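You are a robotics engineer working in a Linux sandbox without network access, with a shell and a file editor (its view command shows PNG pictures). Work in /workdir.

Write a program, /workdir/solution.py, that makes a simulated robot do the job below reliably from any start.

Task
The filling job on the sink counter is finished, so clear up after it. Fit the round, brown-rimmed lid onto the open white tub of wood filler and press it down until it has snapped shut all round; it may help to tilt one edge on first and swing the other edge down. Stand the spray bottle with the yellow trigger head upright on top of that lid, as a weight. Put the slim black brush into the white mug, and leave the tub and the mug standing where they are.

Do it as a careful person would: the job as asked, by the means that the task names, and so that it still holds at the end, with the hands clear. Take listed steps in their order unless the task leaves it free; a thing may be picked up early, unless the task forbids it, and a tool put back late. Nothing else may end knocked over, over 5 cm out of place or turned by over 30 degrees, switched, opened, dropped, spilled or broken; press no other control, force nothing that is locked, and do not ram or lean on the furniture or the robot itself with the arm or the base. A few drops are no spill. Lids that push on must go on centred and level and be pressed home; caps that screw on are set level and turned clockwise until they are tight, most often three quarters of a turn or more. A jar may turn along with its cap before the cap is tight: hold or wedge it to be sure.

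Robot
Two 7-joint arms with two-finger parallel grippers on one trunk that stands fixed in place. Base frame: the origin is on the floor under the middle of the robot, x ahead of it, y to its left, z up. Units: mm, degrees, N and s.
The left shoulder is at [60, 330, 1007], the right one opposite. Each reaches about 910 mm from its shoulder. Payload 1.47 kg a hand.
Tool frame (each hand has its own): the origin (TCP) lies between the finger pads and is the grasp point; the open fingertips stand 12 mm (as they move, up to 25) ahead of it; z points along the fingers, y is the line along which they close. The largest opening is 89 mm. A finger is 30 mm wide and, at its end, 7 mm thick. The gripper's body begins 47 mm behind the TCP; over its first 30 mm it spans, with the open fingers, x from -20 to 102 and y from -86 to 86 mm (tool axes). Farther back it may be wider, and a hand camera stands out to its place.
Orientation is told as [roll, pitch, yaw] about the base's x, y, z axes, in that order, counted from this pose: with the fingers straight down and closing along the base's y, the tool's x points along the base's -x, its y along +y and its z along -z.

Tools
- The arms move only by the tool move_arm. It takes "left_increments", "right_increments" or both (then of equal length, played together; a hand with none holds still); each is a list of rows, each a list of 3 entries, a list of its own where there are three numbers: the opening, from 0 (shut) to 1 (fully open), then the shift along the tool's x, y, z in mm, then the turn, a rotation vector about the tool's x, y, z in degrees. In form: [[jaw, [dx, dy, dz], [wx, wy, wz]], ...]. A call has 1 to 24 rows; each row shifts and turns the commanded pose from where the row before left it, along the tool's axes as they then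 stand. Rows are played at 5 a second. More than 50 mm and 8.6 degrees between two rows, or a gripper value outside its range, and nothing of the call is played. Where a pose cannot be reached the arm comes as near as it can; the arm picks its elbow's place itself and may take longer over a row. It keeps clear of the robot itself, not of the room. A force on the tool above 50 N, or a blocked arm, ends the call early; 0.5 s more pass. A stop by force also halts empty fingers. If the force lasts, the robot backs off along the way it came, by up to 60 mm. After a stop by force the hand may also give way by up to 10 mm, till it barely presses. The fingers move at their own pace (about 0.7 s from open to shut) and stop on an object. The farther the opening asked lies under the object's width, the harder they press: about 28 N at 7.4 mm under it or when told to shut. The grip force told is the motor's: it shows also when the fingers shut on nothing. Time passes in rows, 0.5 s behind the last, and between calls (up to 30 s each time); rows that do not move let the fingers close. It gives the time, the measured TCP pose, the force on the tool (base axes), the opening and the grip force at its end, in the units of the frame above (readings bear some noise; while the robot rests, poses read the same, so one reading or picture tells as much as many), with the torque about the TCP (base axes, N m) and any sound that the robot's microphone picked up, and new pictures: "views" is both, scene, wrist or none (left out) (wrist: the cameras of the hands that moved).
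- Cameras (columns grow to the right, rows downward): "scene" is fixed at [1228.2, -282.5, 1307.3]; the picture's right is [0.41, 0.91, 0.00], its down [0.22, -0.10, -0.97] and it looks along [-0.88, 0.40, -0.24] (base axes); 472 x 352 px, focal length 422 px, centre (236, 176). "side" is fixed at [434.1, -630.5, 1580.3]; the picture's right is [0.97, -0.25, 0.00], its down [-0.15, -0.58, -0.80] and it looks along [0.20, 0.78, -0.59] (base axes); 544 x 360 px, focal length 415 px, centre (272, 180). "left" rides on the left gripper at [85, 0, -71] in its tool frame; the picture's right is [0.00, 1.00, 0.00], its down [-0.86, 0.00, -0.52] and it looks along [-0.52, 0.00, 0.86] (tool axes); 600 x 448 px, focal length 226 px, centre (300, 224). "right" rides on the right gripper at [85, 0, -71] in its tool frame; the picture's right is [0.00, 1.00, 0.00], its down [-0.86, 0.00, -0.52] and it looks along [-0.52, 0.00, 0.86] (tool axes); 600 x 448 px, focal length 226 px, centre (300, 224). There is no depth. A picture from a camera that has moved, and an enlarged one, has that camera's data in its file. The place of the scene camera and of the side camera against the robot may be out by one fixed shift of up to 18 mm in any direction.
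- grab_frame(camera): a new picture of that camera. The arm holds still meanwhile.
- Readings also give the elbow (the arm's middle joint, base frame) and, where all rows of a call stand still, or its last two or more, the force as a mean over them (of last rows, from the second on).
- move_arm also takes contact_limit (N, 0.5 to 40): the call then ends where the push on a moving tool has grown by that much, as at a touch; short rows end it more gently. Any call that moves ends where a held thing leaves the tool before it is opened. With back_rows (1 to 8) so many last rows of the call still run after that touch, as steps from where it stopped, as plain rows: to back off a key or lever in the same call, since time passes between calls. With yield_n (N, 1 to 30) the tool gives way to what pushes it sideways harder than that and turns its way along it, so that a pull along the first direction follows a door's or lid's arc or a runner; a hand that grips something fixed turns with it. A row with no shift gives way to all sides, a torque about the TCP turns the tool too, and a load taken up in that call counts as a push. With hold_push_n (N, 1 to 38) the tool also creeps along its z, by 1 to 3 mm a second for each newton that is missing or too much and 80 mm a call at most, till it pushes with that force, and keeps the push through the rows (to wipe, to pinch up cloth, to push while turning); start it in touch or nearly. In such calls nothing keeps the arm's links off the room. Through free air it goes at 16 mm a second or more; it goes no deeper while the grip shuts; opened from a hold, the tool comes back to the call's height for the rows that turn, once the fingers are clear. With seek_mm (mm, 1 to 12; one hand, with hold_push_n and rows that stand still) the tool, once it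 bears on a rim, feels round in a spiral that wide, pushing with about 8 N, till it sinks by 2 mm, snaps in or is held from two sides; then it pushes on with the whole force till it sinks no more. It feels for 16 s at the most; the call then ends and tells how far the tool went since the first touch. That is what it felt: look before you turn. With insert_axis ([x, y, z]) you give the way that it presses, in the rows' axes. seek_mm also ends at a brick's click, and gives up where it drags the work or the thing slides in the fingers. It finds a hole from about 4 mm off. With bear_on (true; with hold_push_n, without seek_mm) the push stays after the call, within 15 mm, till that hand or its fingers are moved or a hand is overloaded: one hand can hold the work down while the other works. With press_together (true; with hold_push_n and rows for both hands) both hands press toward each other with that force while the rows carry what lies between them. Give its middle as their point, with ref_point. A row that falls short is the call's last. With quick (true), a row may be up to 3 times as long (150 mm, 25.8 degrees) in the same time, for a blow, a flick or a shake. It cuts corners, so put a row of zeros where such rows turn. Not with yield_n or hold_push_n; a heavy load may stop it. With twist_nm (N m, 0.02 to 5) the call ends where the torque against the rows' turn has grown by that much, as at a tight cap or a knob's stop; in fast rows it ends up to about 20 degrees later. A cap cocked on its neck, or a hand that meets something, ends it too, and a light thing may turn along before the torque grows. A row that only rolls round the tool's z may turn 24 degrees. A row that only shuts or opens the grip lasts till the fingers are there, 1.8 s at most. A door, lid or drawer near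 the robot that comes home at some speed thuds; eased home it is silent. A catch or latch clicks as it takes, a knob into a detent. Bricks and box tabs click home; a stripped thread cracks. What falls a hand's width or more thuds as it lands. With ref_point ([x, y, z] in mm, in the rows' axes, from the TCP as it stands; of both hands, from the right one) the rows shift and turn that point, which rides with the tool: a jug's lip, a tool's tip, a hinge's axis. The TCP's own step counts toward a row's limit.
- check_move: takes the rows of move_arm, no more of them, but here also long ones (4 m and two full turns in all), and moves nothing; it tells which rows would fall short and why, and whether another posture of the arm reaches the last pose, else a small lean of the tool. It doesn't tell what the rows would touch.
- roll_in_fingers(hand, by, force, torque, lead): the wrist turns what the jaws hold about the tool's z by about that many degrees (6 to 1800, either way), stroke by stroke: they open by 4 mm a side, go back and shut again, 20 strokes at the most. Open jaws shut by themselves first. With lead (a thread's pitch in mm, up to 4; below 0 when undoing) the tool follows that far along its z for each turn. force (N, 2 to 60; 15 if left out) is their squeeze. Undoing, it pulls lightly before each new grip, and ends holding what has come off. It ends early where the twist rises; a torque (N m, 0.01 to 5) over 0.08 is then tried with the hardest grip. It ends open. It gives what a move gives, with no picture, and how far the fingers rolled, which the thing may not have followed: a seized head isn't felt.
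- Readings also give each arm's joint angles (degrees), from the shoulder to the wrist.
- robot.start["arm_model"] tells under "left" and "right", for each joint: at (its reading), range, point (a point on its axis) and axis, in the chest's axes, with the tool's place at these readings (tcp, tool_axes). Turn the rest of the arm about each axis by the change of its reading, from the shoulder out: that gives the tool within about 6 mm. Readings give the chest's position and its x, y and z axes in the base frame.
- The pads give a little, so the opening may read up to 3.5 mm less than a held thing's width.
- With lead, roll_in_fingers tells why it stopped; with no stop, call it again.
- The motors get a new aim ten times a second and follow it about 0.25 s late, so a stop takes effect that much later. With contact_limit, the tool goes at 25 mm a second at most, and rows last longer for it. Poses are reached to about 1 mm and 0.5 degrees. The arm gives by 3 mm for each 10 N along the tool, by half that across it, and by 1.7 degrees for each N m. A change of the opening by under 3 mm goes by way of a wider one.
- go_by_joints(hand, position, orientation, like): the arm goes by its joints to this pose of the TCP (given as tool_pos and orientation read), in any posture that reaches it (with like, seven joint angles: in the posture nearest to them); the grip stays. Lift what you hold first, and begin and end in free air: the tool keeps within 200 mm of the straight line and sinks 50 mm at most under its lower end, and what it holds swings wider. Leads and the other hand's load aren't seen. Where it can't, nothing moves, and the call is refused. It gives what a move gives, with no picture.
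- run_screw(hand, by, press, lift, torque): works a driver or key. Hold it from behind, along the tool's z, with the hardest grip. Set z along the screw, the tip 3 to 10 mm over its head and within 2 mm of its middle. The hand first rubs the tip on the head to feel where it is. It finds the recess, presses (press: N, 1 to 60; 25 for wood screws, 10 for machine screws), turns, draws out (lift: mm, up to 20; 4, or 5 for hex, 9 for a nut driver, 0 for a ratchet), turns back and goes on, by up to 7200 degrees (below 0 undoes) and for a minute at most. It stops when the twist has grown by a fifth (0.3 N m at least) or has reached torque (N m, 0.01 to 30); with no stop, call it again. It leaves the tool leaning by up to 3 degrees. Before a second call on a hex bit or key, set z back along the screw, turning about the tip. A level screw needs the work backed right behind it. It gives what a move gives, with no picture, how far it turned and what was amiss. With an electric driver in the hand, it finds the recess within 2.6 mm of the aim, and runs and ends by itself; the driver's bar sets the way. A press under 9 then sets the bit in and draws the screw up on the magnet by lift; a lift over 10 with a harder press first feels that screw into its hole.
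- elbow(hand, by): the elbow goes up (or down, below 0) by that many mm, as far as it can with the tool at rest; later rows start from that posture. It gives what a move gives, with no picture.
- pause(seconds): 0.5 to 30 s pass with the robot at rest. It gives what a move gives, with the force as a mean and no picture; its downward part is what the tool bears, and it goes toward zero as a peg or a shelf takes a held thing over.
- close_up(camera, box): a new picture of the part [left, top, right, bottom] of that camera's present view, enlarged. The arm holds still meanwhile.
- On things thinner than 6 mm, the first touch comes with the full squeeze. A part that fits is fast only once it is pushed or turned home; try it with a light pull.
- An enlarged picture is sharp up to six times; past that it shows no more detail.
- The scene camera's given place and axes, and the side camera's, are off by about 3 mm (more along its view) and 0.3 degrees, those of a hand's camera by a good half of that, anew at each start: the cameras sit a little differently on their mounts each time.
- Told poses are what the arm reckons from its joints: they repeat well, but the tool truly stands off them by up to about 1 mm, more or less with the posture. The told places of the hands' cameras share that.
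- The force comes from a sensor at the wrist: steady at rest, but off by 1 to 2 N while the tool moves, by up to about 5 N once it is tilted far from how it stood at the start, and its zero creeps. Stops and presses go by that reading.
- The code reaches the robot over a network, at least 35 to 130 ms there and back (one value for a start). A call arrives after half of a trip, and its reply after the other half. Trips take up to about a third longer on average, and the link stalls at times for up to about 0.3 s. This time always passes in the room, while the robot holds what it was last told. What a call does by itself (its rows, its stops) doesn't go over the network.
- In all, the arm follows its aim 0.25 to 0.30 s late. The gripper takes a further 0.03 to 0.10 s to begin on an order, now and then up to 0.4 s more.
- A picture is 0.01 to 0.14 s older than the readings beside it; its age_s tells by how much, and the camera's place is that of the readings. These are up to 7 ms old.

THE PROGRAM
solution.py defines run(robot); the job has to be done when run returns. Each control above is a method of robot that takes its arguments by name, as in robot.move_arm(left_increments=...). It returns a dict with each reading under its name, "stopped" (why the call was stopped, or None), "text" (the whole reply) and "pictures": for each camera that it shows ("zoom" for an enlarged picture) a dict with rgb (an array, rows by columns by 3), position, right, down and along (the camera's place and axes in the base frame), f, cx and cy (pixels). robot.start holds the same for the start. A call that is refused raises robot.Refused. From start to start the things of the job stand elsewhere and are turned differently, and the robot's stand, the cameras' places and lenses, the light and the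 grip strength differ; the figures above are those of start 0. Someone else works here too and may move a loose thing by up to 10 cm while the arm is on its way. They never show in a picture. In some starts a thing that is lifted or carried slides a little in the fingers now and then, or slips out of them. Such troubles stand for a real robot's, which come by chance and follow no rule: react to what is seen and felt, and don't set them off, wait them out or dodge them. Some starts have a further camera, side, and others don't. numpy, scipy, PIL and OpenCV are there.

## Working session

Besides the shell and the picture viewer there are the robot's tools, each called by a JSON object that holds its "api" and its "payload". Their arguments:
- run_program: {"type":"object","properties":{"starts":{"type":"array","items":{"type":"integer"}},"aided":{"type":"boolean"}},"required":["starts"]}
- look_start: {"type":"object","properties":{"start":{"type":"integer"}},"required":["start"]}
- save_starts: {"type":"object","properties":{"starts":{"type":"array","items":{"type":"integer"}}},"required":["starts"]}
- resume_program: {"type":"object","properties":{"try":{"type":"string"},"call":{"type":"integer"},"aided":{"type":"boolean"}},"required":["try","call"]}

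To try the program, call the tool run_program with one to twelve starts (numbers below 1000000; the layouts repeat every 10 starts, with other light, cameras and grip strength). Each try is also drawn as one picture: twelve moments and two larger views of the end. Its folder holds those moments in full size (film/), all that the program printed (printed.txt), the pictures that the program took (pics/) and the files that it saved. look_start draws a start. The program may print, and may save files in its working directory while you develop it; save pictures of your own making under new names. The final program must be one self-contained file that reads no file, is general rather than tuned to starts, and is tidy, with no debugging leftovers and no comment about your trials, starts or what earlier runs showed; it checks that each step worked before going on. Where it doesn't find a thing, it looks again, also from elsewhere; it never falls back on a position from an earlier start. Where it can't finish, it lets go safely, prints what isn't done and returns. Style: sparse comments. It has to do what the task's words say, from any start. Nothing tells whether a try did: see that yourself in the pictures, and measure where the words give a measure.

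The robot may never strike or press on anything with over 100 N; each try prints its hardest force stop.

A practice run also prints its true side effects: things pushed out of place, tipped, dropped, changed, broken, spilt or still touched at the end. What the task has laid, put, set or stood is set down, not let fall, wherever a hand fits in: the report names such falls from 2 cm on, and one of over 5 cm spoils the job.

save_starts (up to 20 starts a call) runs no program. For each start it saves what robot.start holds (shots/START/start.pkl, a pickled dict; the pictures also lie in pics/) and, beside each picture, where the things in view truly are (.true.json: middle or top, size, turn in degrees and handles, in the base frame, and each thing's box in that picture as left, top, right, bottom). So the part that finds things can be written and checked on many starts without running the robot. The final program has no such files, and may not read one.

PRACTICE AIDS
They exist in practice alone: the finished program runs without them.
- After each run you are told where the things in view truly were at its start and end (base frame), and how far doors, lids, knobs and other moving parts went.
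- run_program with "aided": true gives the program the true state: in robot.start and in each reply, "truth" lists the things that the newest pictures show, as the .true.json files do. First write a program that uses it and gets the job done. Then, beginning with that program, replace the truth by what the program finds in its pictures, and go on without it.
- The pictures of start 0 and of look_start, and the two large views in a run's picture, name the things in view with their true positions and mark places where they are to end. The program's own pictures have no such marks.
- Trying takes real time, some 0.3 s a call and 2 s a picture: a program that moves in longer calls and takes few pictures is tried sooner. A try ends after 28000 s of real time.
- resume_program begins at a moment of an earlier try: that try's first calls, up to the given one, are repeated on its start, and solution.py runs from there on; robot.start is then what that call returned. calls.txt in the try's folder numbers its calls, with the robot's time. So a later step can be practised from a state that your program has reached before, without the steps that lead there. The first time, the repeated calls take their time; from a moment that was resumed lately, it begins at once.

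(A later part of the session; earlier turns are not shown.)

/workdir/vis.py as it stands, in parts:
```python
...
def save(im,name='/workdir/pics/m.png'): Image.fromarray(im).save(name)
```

View /workdir/ends_092.png

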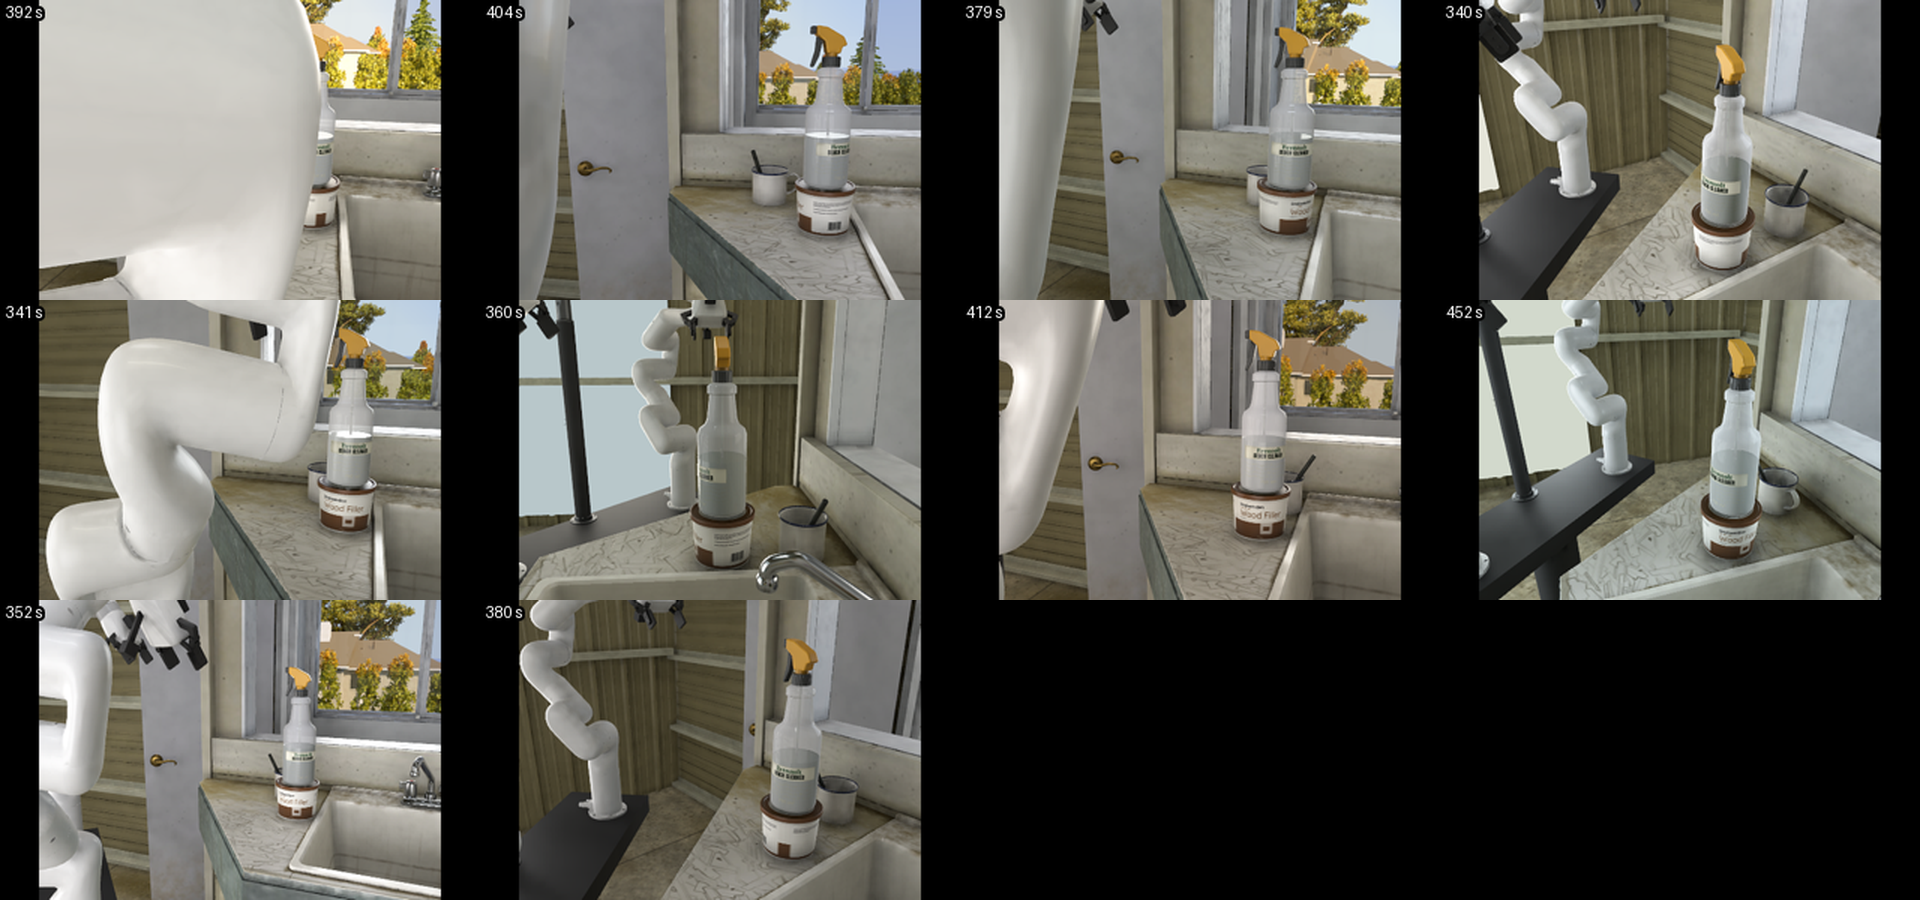

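{"api": "run_program", "payload": {"starts": [4310,7121,15532,28843,31754,46665,52376,67787,70998,88109,93414,99647]}}

```text
start 4310: the program ran to its end; ended at 399 s after 383 calls; force stops 0; side effects: none; picture: runs/093_start4310/film.png
truly, at the start (base frame, mm): wood filler tub middle [685.0, -110.0, 990.0], turned 163.0 degrees; spray bottle of green cleaner middle [663.0, 207.0, 1064.0], turned -45.0 degrees; lid middle [581.0, -213.0, 950.0], turned -45.0 degrees; black detail brush middle [638.0, 60.0, 949.0], turned -123.0 degrees; enamel mug middle [768.0, 24.0, 985.0], turned -45.0 degrees; spray trigger middle [642.0, 228.0, 1196.0], turned to -0.0 degrees (shut 0.0, open 18.0); spray head middle [657.0, 213.0, 1100.0], turned -45.0 degrees
truly, at the end (base frame, mm): wood filler tub middle [685.0, -108.0, 990.0], turned 163.0 degrees; spray bottle of green cleaner middle [683.0, -111.0, 1157.0], turned -68.0 degrees; lid middle [685.0, -108.0, 1033.0], turned -44.0 degrees; black detail brush middle [754.0, 13.0, 1001.0], turned -93.0 degrees; enamel mug middle [766.0, 23.0, 985.0], turned -45.0 degrees; spray head middle [680.0, -104.0, 1193.0], turned -68.0 degrees; spray trigger middle [672.0, -85.0, 1289.0], turned to -0.0 degrees (shut 0.0, open 18.0)
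truly, parts that move: spray trigger turns from 0 (shut) to 18 (open) degrees: -0 at the start, -0 to -0 on the way, -0 at the end; swing spout turns from -35 (shut) to 70 (open) degrees: 0 at the start, 0 to 0 on the way, 0 at the end; hot tap turns from 0 (shut) to 85 (open) degrees: 0 at the start, 0 to 0 on the way, 0 at the end; cold tap turns from 0 (shut) to 85 (open) degrees: 0 at the start, 0 to 0 on the way, 0 at the end
the brush did not come between the fingers
Done: shutting the tub.
Done: standing the bottle on the lid.
Done: putting the brush into the mug.

start 7121: the program ran to its end; ended at 431 s after 396 calls; force stops 0; side effects: none; picture: runs/093_start7121/film.png
truly, at the start (base frame, mm): wood filler tub middle [685.0, -174.0, 990.0], turned -143.0 degrees; spray bottle of green cleaner middle [617.0, 182.0, 1064.0], turned -45.0 degrees; lid middle [535.0, -238.0, 950.0], turned -45.0 degrees; black detail brush middle [571.0, -26.0, 949.0], turned 65.0 degrees; enamel mug middle [723.0, -1.0, 985.0], turned -45.0 degrees; spray trigger middle [597.0, 202.0, 1196.0], turned to -0.0 degrees (shut 0.0, open 18.0); spray head middle [612.0, 187.0, 1100.0], turned -45.0 degrees
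truly, at the end (base frame, mm): wood filler tub middle [685.0, -174.0, 990.0], turned -143.0 degrees; spray bottle of green cleaner middle [688.0, -173.0, 1157.0], turned -74.0 degrees; lid middle [685.0, -174.0, 1033.0], turned -46.0 degrees; black detail brush middle [690.0, 1.0, 1017.0], turned 35.0 degrees; enamel mug middle [723.0, 0.0, 985.0], turned -45.0 degrees; spray head middle [686.0, -166.0, 1193.0], turned -74.0 degrees; spray trigger middle [680.0, -145.0, 1289.0], turned to -0.0 degrees (shut 0.0, open 18.0)
truly, parts that move: spray trigger turns from 0 (shut) to 18 (open) degrees: -0 at the start, -0 to -0 on the way, -0 at the end; swing spout turns from -35 (shut) to 70 (open) degrees: 0 at the start, 0 to 0 on the way, 0 at the end; hot tap turns from 0 (shut) to 85 (open) degrees: 0 at the start, 0 to 0 on the way, 0 at the end; cold tap turns from 0 (shut) to 85 (open) degrees: 0 at the start, 0 to 0 on the way, 0 at the end
the brush did not come between the fingers
Done: shutting the tub.
Done: standing the bottle on the lid.
Done: putting the brush into the mug.

start 15532: the program ran to its end; ended at 360 s after 343 calls; force stops 0; side effects: none; picture: runs/093_start15532/film.png
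truly, at the start (base frame, mm): wood filler tub middle [664.0, -128.0, 990.0], turned 20.0 degrees; spray bottle of green cleaner middle [611.0, 188.0, 1064.0], turned -45.0 degrees; lid middle [529.0, -232.0, 950.0], turned -45.0 degrees; black detail brush middle [567.0, 45.0, 949.0], turned 87.0 degrees; enamel mug middle [716.0, 5.0, 985.0], turned -45.0 degrees; spray trigger middle [590.0, 209.0, 1196.0], turned to -0.0 degrees (shut 0.0, open 18.0); spray head middle [606.0, 193.0, 1100.0], turned -45.0 degrees
truly, at the end (base frame, mm): wood filler tub middle [664.0, -127.0, 990.0], turned 20.0 degrees; spray bottle of green cleaner middle [662.0, -126.0, 1157.0], turned -54.0 degrees; lid middle [664.0, -127.0, 1033.0], turned -45.0 degrees; black detail brush middle [732.0, 7.0, 1012.0], turned 148.0 degrees; enamel mug middle [716.0, 5.0, 985.0], turned -45.0 degrees; spray trigger middle [645.0, -103.0, 1289.0], turned to -0.0 degrees (shut 0.0, open 18.0); spray head middle [658.0, -120.0, 1193.0], turned -54.0 degrees
truly, parts that move: spray trigger turns from 0 (shut) to 18 (open) degrees: -0 at the start, -0 to -0 on the way, -0 at the end; swing spout turns from -35 (shut) to 70 (open) degrees: 0 at the start, 0 to 0 on the way, 0 at the end; hot tap turns from 0 (shut) to 85 (open) degrees: 0 at the start, 0 to 0 on the way, 0 at the end; cold tap turns from 0 (shut) to 85 (open) degrees: 0 at the start, 0 to 0 on the way, 0 at the end
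Done: shutting the tub.
Done: standing the bottle on the lid.
Done: putting the brush into the mug.

start 28843: the program ran to its end; ended at 347 s after 323 calls; force stops 0; side effects: none; picture: runs/093_start28843/film.png
truly, at the start (base frame, mm): wood filler tub middle [624.0, -172.0, 990.0], turned 120.0 degrees; spray bottle of green cleaner middle [572.0, 175.0, 1064.0], turned -45.0 degrees; lid middle [490.0, -245.0, 950.0], turned -45.0 degrees; black detail brush middle [549.0, 35.0, 949.0], turned -92.0 degrees; enamel mug middle [740.0, -36.0, 985.0], turned 87.0 degrees; spray trigger middle [552.0, 195.0, 1196.0], turned to -0.0 degrees (shut 0.0, open 18.0); spray head middle [567.0, 180.0, 1100.0], turned -45.0 degrees
truly, at the end (base frame, mm): wood filler tub middle [624.0, -169.0, 990.0], turned 120.0 degrees; spray bottle of green cleaner middle [627.0, -168.0, 1157.0], turned -50.0 degrees; lid middle [624.0, -169.0, 1033.0], turned -41.0 degrees; black detail brush middle [754.0, -44.0, 1004.0], turned -161.0 degrees; enamel mug middle [740.0, -36.0, 985.0], turned 87.0 degrees; spray trigger middle [609.0, -146.0, 1289.0], turned to -0.0 degrees (shut 0.0, open 18.0); spray head middle [622.0, -163.0, 1193.0], turned -50.0 degrees
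truly, parts that move: spray trigger turns from 0 (shut) to 18 (open) degrees: -0 at the start, -0 to -0 on the way, -0 at the end; swing spout turns from -35 (shut) to 70 (open) degrees: 0 at the start, 0 to 0 on the way, 0 at the end; hot tap turns from 0 (shut) to 85 (open) degrees: 0 at the start, 0 to 0 on the way, 0 at the end; cold tap turns from 0 (shut) to 85 (open) degrees: 0 at the start, 0 to 0 on the way, 0 at the end
Done: shutting the tub.
Done: standing the bottle on the lid.
Done: putting the brush into the mug.

start 31754: the program ran to its end; ended at 392 s after 363 calls; force stops 0; side effects: none; picture: runs/093_start31754/film.png
truly, at the start (base frame, mm): wood filler tub middle [420.0, -569.0, 990.0], turned -90.0 degrees; spray bottle of green cleaner middle [615.0, -320.0, 1064.0], turned -90.0 degrees; lid middle [260.0, -559.0, 950.0], turned -90.0 degrees; black detail brush middle [438.0, -374.0, 949.0], turned 101.0 degrees; enamel mug middle [560.0, -524.0, 985.0], turned -90.0 degrees; spray trigger middle [615.0, -291.0, 1196.0], turned to -0.0 degrees (shut 0.0, open 18.0); spray head middle [615.0, -313.0, 1100.0], turned -90.0 degrees
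truly, at the end (base frame, mm): wood filler tub middle [422.0, -568.0, 990.0], turned -90.0 degrees; spray bottle of green cleaner middle [423.0, -568.0, 1157.0], turned -94.0 degrees; lid middle [422.0, -568.0, 1033.0], turned -115.0 degrees; black detail brush middle [565.0, -528.0, 1002.0], turned -66.0 degrees; enamel mug middle [560.0, -524.0, 985.0], turned -90.0 degrees; spray trigger middle [425.0, -539.0, 1289.0], turned to -0.0 degrees (shut 0.0, open 18.0); spray head middle [423.0, -560.0, 1193.0], turned -94.0 degrees
truly, parts that move: spray trigger turns from 0 (shut) to 18 (open) degrees: -0 at the start, -0 to -0 on the way, -0 at the end; swing spout turns from -35 (shut) to 70 (open) degrees: 0 at the start, 0 to 0 on the way, 0 at the end; hot tap turns from 0 (shut) to 85 (open) degrees: 0 at the start, 0 to 0 on the way, 0 at the end; cold tap turns from 0 (shut) to 85 (open) degrees: 0 at the start, 0 to 0 on the way, 0 at the end
the brush was moved
Done: shutting the tub.
Done: standing the bottle on the lid.
Done: putting the brush into the mug.

start 46665: the program ran to its end; ended at 447 s after 390 calls; force stops 0; side effects: none; picture: runs/093_start46665/film.png
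truly, at the start (base frame, mm): wood filler tub middle [662.0, -138.0, 990.0], turned -45.0 degrees; spray bottle of green cleaner middle [624.0, 175.0, 1064.0], turned -45.0 degrees; lid middle [542.0, -244.0, 950.0], turned -45.0 degrees; black detail brush middle [548.0, 50.0, 949.0], turned -175.0 degrees; enamel mug middle [768.0, -23.0, 985.0], turned 89.0 degrees; spray trigger middle [604.0, 195.0, 1196.0], turned to -0.0 degrees (shut 0.0, open 18.0); spray head middle [619.0, 180.0, 1100.0], turned -45.0 degrees
truly, at the end (base frame, mm): wood filler tub middle [662.0, -138.0, 990.0], turned -45.0 degrees; spray bottle of green cleaner middle [660.0, -137.0, 1157.0], turned -45.0 degrees; lid middle [662.0, -138.0, 1033.0], turned -44.0 degrees; black detail brush middle [767.0, -59.0, 1001.0], turned -87.0 degrees; enamel mug middle [768.0, -23.0, 985.0], turned 89.0 degrees; spray trigger middle [640.0, -116.0, 1289.0], turned to -0.0 degrees (shut 0.0, open 18.0); spray head middle [655.0, -131.0, 1193.0], turned -45.0 degrees
truly, parts that move: spray trigger turns from 0 (shut) to 18 (open) degrees: -0 at the start, -0 to -0 on the way, -0 at the end; swing spout turns from -35 (shut) to 70 (open) degrees: 0 at the start, 0 to 0 on the way, 0 at the end; hot tap turns from 0 (shut) to 85 (open) degrees: 0 at the start, 0 to 0 on the way, 0 at the end; cold tap turns from 0 (shut) to 85 (open) degrees: 0 at the start, 0 to 0 on the way, 0 at the end
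the brush did not come between the fingers
Done: shutting the tub.
Done: standing the bottle on the lid.
Done: putting the brush into the mug.

start 52376: the program ran to its end; ended at 359 s after 329 calls; force stops 0; side effects: none; picture: runs/093_start52376/film.png
truly, at the start (base frame, mm): wood filler tub middle [654.0, -139.0, 990.0], turned -31.0 degrees; spray bottle of green cleaner middle [630.0, 169.0, 1064.0], turned -45.0 degrees; lid middle [546.0, -249.0, 950.0], turned -45.0 degrees; black detail brush middle [584.0, -13.0, 949.0], turned 62.0 degrees; enamel mug middle [771.0, -32.0, 985.0], turned 100.0 degrees; spray trigger middle [610.0, 189.0, 1196.0], turned to -0.0 degrees (shut 0.0, open 18.0); spray head middle [625.0, 174.0, 1100.0], turned -45.0 degrees
truly, at the end (base frame, mm): wood filler tub middle [653.0, -138.0, 990.0], turned -32.0 degrees; spray bottle of green cleaner middle [654.0, -137.0, 1157.0], turned -44.0 degrees; lid middle [653.0, -138.0, 1033.0], turned -44.0 degrees; black detail brush middle [789.0, -52.0, 1004.0], turned 142.0 degrees; enamel mug middle [771.0, -32.0, 985.0], turned 100.0 degrees; spray trigger middle [633.0, -117.0, 1289.0], turned to -0.0 degrees (shut 0.0, open 18.0); spray head middle [648.0, -132.0, 1193.0], turned -44.0 degrees
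truly, parts that move: spray trigger turns from 0 (shut) to 18 (open) degrees: -0 at the start, -0 to -0 on the way, -0 at the end; swing spout turns from -35 (shut) to 70 (open) degrees: 0 at the start, 0 to 0 on the way, 0 at the end; hot tap turns from 0 (shut) to 85 (open) degrees: 0 at the start, 0 to 0 on the way, 0 at the end; cold tap turns from 0 (shut) to 85 (open) degrees: 0 at the start, 0 to 0 on the way, 0 at the end
Done: shutting the tub.
Done: standing the bottle on the lid.
Done: putting the brush into the mug.

start 67787: the program ran to its end; ended at 382 s after 348 calls; force stops 0; side effects: none; picture: runs/093_start67787/film.png
truly, at the start (base frame, mm): wood filler tub middle [714.0, -143.0, 990.0], turned 45.0 degrees; spray bottle of green cleaner middle [695.0, 175.0, 1064.0], turned -45.0 degrees; lid middle [613.0, -245.0, 950.0], turned -45.0 degrees; black detail brush middle [658.0, -60.0, 949.0], turned 51.0 degrees; enamel mug middle [774.0, 28.0, 985.0], turned -42.0 degrees; spray trigger middle [675.0, 195.0, 1196.0], turned to -0.0 degrees (shut 0.0, open 18.0); spray head middle [690.0, 180.0, 1100.0], turned -45.0 degrees
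truly, at the end (base frame, mm): wood filler tub middle [714.0, -142.0, 990.0], turned 45.0 degrees; spray bottle of green cleaner middle [713.0, -143.0, 1157.0], turned -43.0 degrees; lid middle [714.0, -142.0, 1033.0], turned -45.0 degrees; black detail brush middle [731.0, 35.0, 1015.0], turned 28.0 degrees; enamel mug middle [775.0, 28.0, 985.0], turned -43.0 degrees; spray trigger middle [692.0, -123.0, 1289.0], turned to -0.0 degrees (shut 0.0, open 18.0); spray head middle [708.0, -138.0, 1193.0], turned -43.0 degrees
truly, parts that move: spray trigger turns from 0 (shut) to 18 (open) degrees: -0 at the start, -0 to -0 on the way, -0 at the end; swing spout turns from -35 (shut) to 70 (open) degrees: 0 at the start, 0 to 0 on the way, 0 at the end; hot tap turns from 0 (shut) to 85 (open) degrees: 0 at the start, 0 to 0 on the way, 0 at the end; cold tap turns from 0 (shut) to 85 (open) degrees: 0 at the start, 0 to 0 on the way, 0 at the end
Done: shutting the tub.
Done: standing the bottle on the lid.
Done: putting the brush into the mug.

start 70998: the program ran to its end; ended at 408 s after 381 calls; force stops 0; side effects: none; picture: runs/093_start70998/film.png
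truly, at the start (base frame, mm): wood filler tub middle [628.0, -175.0, 990.0], turned -45.0 degrees; spray bottle of green cleaner middle [590.0, 138.0, 1064.0], turned -45.0 degrees; lid middle [508.0, -281.0, 950.0], turned -45.0 degrees; black detail brush middle [563.0, -109.0, 949.0], turned 43.0 degrees; enamel mug middle [695.0, -44.0, 985.0], turned -45.0 degrees; spray trigger middle [570.0, 159.0, 1196.0], turned to -0.0 degrees (shut 0.0, open 18.0); spray head middle [585.0, 143.0, 1100.0], turned -45.0 degrees
truly, at the end (base frame, mm): wood filler tub middle [629.0, -174.0, 990.0], turned -46.0 degrees; spray bottle of green cleaner middle [629.0, -171.0, 1157.0], turned -41.0 degrees; lid middle [629.0, -174.0, 1033.0], turned -45.0 degrees; black detail brush middle [664.0, -17.0, 1015.0], turned -17.0 degrees; enamel mug middle [697.0, -44.0, 985.0], turned -45.0 degrees; spray trigger middle [607.0, -152.0, 1289.0], turned to -0.0 degrees (shut 0.0, open 18.0); spray head middle [623.0, -166.0, 1193.0], turned -41.0 degrees
truly, parts that move: spray trigger turns from 0 (shut) to 18 (open) degrees: -0 at the start, -0 to -0 on the way, -0 at the end; swing spout turns from -35 (shut) to 70 (open) degrees: 0 at the start, 0 to 0 on the way, 0 at the end; hot tap turns from 0 (shut) to 85 (open) degrees: 0 at the start, 0 to 0 on the way, 0 at the end; cold tap turns from 0 (shut) to 85 (open) degrees: 0 at the start, 0 to 0 on the way, 0 at the end
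Done: shutting the tub.
Done: standing the bottle on the lid.
Done: putting the brush into the mug.

start 88109: the program ran to its end; ended at 446 s after 388 calls; force stops 0; side effects: none; picture: runs/093_start88109/film.png
truly, at the start (base frame, mm): wood filler tub middle [625.0, -143.0, 990.0], turned 166.0 degrees; spray bottle of green cleaner middle [578.0, 181.0, 1064.0], turned -45.0 degrees; lid middle [496.0, -240.0, 950.0], turned -45.0 degrees; black detail brush middle [570.0, 19.0, 949.0], turned 65.0 degrees; enamel mug middle [728.0, 4.0, 985.0], turned 118.0 degrees; spray trigger middle [557.0, 201.0, 1196.0], turned to -0.0 degrees (shut 0.0, open 18.0); spray head middle [572.0, 186.0, 1100.0], turned -45.0 degrees
truly, at the end (base frame, mm): wood filler tub middle [620.0, -141.0, 990.0], turned 165.0 degrees; spray bottle of green cleaner middle [620.0, -143.0, 1157.0], turned -51.0 degrees; lid middle [620.0, -141.0, 1033.0], turned -47.0 degrees; black detail brush middle [749.0, -3.0, 1004.0], turned -152.0 degrees; enamel mug middle [728.0, 4.0, 985.0], turned 118.0 degrees; spray trigger middle [602.0, -120.0, 1289.0], turned to -0.0 degrees (shut 0.0, open 18.0); spray head middle [615.0, -137.0, 1193.0], turned -51.0 degrees
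truly, parts that move: spray trigger turns from 0 (shut) to 18 (open) degrees: -0 at the start, -0 to -0 on the way, -0 at the end; swing spout turns from -35 (shut) to 70 (open) degrees: 0 at the start, 0 to 0 on the way, 0 at the end; hot tap turns from 0 (shut) to 85 (open) degrees: 0 at the start, 0 to 0 on the way, 0 at the end; cold tap turns from 0 (shut) to 85 (open) degrees: 0 at the start, 0 to 0 on the way, 0 at the end
Done: shutting the tub.
Done: standing the bottle on the lid.
Done: putting the brush into the mug.

start 93414: the program ran to its end; ended at 427 s after 372 calls; force stops 0; side effects: none; picture: runs/093_start93414/film.png
truly, at the start (base frame, mm): wood filler tub middle [420.0, -569.0, 990.0], turned -90.0 degrees; spray bottle of green cleaner middle [615.0, -320.0, 1064.0], turned -90.0 degrees; lid middle [260.0, -559.0, 950.0], turned -90.0 degrees; black detail brush middle [438.0, -374.0, 949.0], turned 101.0 degrees; enamel mug middle [560.0, -524.0, 985.0], turned -90.0 degrees; spray trigger middle [615.0, -291.0, 1196.0], turned to -0.0 degrees (shut 0.0, open 18.0); spray head middle [615.0, -313.0, 1100.0], turned -90.0 degrees
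truly, at the end (base frame, mm): wood filler tub middle [421.0, -568.0, 990.0], turned -90.0 degrees; spray bottle of green cleaner middle [424.0, -569.0, 1157.0], turned -101.0 degrees; lid middle [421.0, -568.0, 1033.0], turned -116.0 degrees; black detail brush middle [559.0, -525.0, 1004.0], turned 72.0 degrees; enamel mug middle [560.0, -524.0, 985.0], turned -90.0 degrees; spray trigger middle [429.0, -541.0, 1289.0], turned to -0.0 degrees (shut 0.0, open 18.0); spray head middle [425.0, -562.0, 1193.0], turned -101.0 degrees
truly, parts that move: spray trigger turns from 0 (shut) to 18 (open) degrees: -0 at the start, -0 to -0 on the way, -0 at the end; swing spout turns from -35 (shut) to 70 (open) degrees: 0 at the start, 0 to 0 on the way, 0 at the end; hot tap turns from 0 (shut) to 85 (open) degrees: 0 at the start, 0 to 0 on the way, 0 at the end; cold tap turns from 0 (shut) to 85 (open) degrees: 0 at the start, 0 to 0 on the way, 0 at the end
the brush slipped out of the fingers
Done: shutting the tub.
Done: standing the bottle on the lid.
Done: putting the brush into the mug.

start 99647: the program ran to its end; ended at 468 s after 434 calls; force stops 0; side effects: none; picture: runs/093_start99647/film.png
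truly, at the start (base frame, mm): wood filler tub middle [714.0, -143.0, 990.0], turned 45.0 degrees; spray bottle of green cleaner middle [695.0, 175.0, 1064.0], turned -45.0 degrees; lid middle [613.0, -245.0, 950.0], turned -45.0 degrees; black detail brush middle [658.0, -60.0, 949.0], turned 51.0 degrees; enamel mug middle [774.0, 28.0, 985.0], turned -42.0 degrees; spray trigger middle [675.0, 195.0, 1196.0], turned to -0.0 degrees (shut 0.0, open 18.0); spray head middle [690.0, 180.0, 1100.0], turned -45.0 degrees
truly, at the end (base frame, mm): wood filler tub middle [714.0, -140.0, 990.0], turned 45.0 degrees; spray bottle of green cleaner middle [714.0, -138.0, 1157.0], turned -30.0 degrees; lid middle [714.0, -140.0, 1033.0], turned -46.0 degrees; black detail brush middle [736.0, 36.0, 1012.0], turned 22.0 degrees; enamel mug middle [775.0, 28.0, 985.0], turned -42.0 degrees; spray trigger middle [689.0, -123.0, 1289.0], turned to -0.0 degrees (shut 0.0, open 18.0); spray head middle [707.0, -134.0, 1193.0], turned -30.0 degrees
truly, parts that move: spray trigger turns from 0 (shut) to 18 (open) degrees: -0 at the start, -0 to -0 on the way, -0 at the end; swing spout turns from -35 (shut) to 70 (open) degrees: 0 at the start, 0 to 0 on the way, 0 at the end; hot tap turns from 0 (shut) to 85 (open) degrees: 0 at the start, 0 to 0 on the way, 0 at the end; cold tap turns from 0 (shut) to 85 (open) degrees: 0 at the start, 0 to 0 on the way, 0 at the end
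the bottle has slid in the fingers
Done: shutting the tub.
Done: standing the bottle on the lid.
Done: putting the brush into the mug.
```

```bash
cd /workdir && ls runs/093_start4310 | head; head -5 runs/093_start4310/calls.txt | cut -c1-250; for d in runs/09[123]_*; do echo "$d $(grep -ci 'thud' $d/calls.txt) $(grep -i 'heard\|thud\|snap\|pop\b' $d/calls.txt | wc -l) | $(grep -v '^Done' $d/printed.txt | tr '\n' ';')"; done; cmp solution.py final_091.py && echo same
```

```text
calls.txt
film
film.png
pics
printed.txt
solution.py
1 2.4 s move_arm
2 4.5 s move_arm
3 4.5 s grab_frame
4 4.6 s grab_frame
5 7.2 s move_arm
runs/091_start210 0 0 | the bottle has slid in the fingers;
runs/091_start211 0 0 | 
runs/091_start212 0 0 | 
runs/091_start213 0 0 | 
runs/091_start214 0 0 | the brush slipped out of the fingers;
runs/091_start215 0 0 | 
runs/091_start216 0 0 | the brush did not come between the fingers;the brush slipped out of the fingers;
runs/091_start217 0 0 | 
runs/091_start218 0 0 | the brush did not come between the fingers;
runs/091_start219 0 0 | the brush did not come between the fingers;
runs/092_start220 0 0 | 
runs/092_start221 0 0 | the brush did not come between the fingers;
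runs/092_start222 0 0 | 
runs/092_start223 0 0 | 
runs/092_start224 0 0 | 
runs/092_start225 0 0 | 
runs/092_start226 0 0 | 
runs/092_start227 0 0 | the brush slipped out of the fingers;
runs/092_start228 0 0 | 
runs/092_start229 0 0 | 
runs/093_start15532 0 0 | 
runs/093_start28843 0 0 | 
runs/093_start31754 0 0 | the brush was moved;
runs/093_start4310 0 0 | the brush did not come between the fingers;
runs/093_start46665 0 0 | the brush did not come between the fingers;
runs/093_start52376 0 0 | 
runs/093_start67787 0 0 | 
runs/093_start70998 0 0 | 
runs/093_start7121 0 0 | the brush did not come between the fingers;
runs/093_start88109 0 0 | 
runs/093_start93414 0 0 | the brush slipped out of the fingers;
runs/093_start99647 0 0 | the bottle has slid in the fingers;
same
```

```bash
cd /workdir && ls runs/093_start4310/pics | tail -90 | grep png | tr '\n' ' '; echo; sed -n 255,330p runs/093_start4310/calls.txt | tr '\n' ';'
```

```text
344_zoom.png 345_zoom.png 346_zoom.png 347_zoom.png 348_zoom.png 356_zoom.png 357_zoom.png 358_zoom.png 359_zoom.png 361_zoom.png 362_zoom.png 363_zoom.png 364_zoom.png 368_zoom.png 369_zoom.png 370_zoom.png 371_zoom.png 377_zoom.png 378_zoom.png 379_zoom.png 380_zoom.png 381_zoom.png 382_zoom.png 383_zoom.png 384_zoom.png 388_zoom.png 389_zoom.png 390_zoom.png 391_zoom.png 401_zoom.png 402_zoom.png 403_zoom.png 404_zoom.png 405_zoom.png 406_zoom.png 407_zoom.png 408_zoom.png 409_zoom.png 410_zoom.png 411_zoom.png 412_zoom.png 413_zoom.png 414_zoom.png 415_zoom.png 416_zoom.png 
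255 298.0 s go_by_joints;256 299.7 s move_arm;257 299.8 s close_up;258 299.9 s close_up;259 300.0 s close_up;260 300.1 s close_up;261 300.3 s close_up;262 300.4 s close_up;263 300.5 s close_up;264 300.6 s close_up;265 301.0 s close_up;266 301.1 s close_up;267 301.2 s close_up;268 301.3 s close_up;269 301.5 s close_up;270 301.6 s close_up;271 301.7 s close_up;272 301.8 s close_up;273 315.9 s move_arm;274 317.1 s go_by_joints;275 318.7 s go_by_joints;276 320.2 s go_by_joints;277 320.3 s close_up;278 320.4 s close_up;279 320.5 s close_up;280 320.6 s close_up;281 323.1 s move_arm;282 323.2 s close_up;283 323.3 s close_up;284 323.4 s close_up;285 323.4 s close_up;286 325.0 s close_up;287 325.1 s close_up;288 325.2 s close_up;289 325.3 s close_up;290 333.0 s close_up;291 333.1 s close_up;292 333.2 s close_up;293 333.3 s close_up;294 335.4 s move_arm;295 336.6 s go_by_joints;296 338.2 s go_by_joints;297 339.7 s go_by_joints;298 341.1 s move_arm;299 341.1 s close_up;300 341.2 s close_up;301 341.3 s close_up;302 341.4 s close_up;303 341.6 s close_up;304 341.7 s close_up;305 341.8 s close_up;306 341.9 s close_up;307 342.1 s close_up;308 342.2 s close_up;309 342.2 s close_up;310 342.3 s close_up;311 342.7 s close_up;312 342.8 s close_up;313 342.9 s close_up;314 343.0 s close_up;315 343.2 s close_up;316 343.3 s close_up;317 343.4 s close_up;318 343.5 s close_up;319 351.1 s move_arm;320 352.7 s go_by_joints;321 353.8 s go_by_joints;322 355.1 s go_by_joints;323 356.7 s go_by_joints;324 357.6 s go_by_joints;325 357.7 s close_up;326 357.8 s close_up;327 357.9 s close_up;328 358.0 s close_up;329 360.1 s move_arm;330 360.2 s close_up;
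```

```bash
cd /workdir && python - <<'P'
import glob,os,json
from PIL import Image, ImageDraw
calls=[l.split() for l in open('runs/093_start4310/calls.txt')]
cu=[int(c[0]) for c in calls if c[-1]=='close_up']
pics=sorted(glob.glob('runs/093_start4310/pics/*_zoom.png'))
print(len(cu),len(pics))
m=dict(zip(cu[::-1],pics[::-1]))
sel=[277,278,279,280,282,283,284,285,290,291,292,293]
W=Image.new('RGB',(4*360,3*270))
for i,c in enumerate(sel):
    im=Image.open(m[c]).convert('RGB').resize((360,270)); ImageDraw.Draw(im).text((4,4),str(c),fill='red'); W.paste(im,((i%4)*360,(i//4)*270))
W.save('m_4310.png')
P
```

```text
202 202
```

View /workdir/m_4310.png

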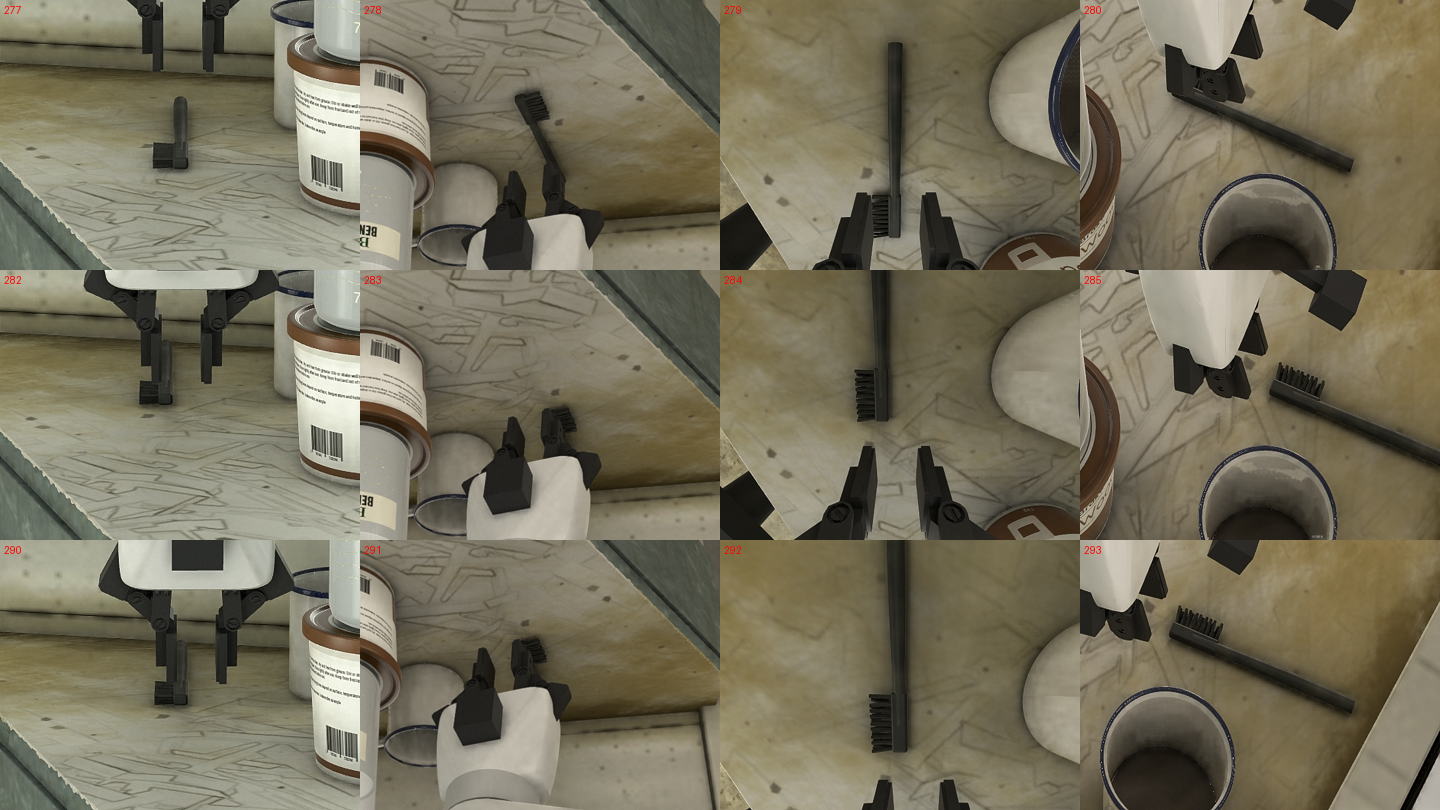

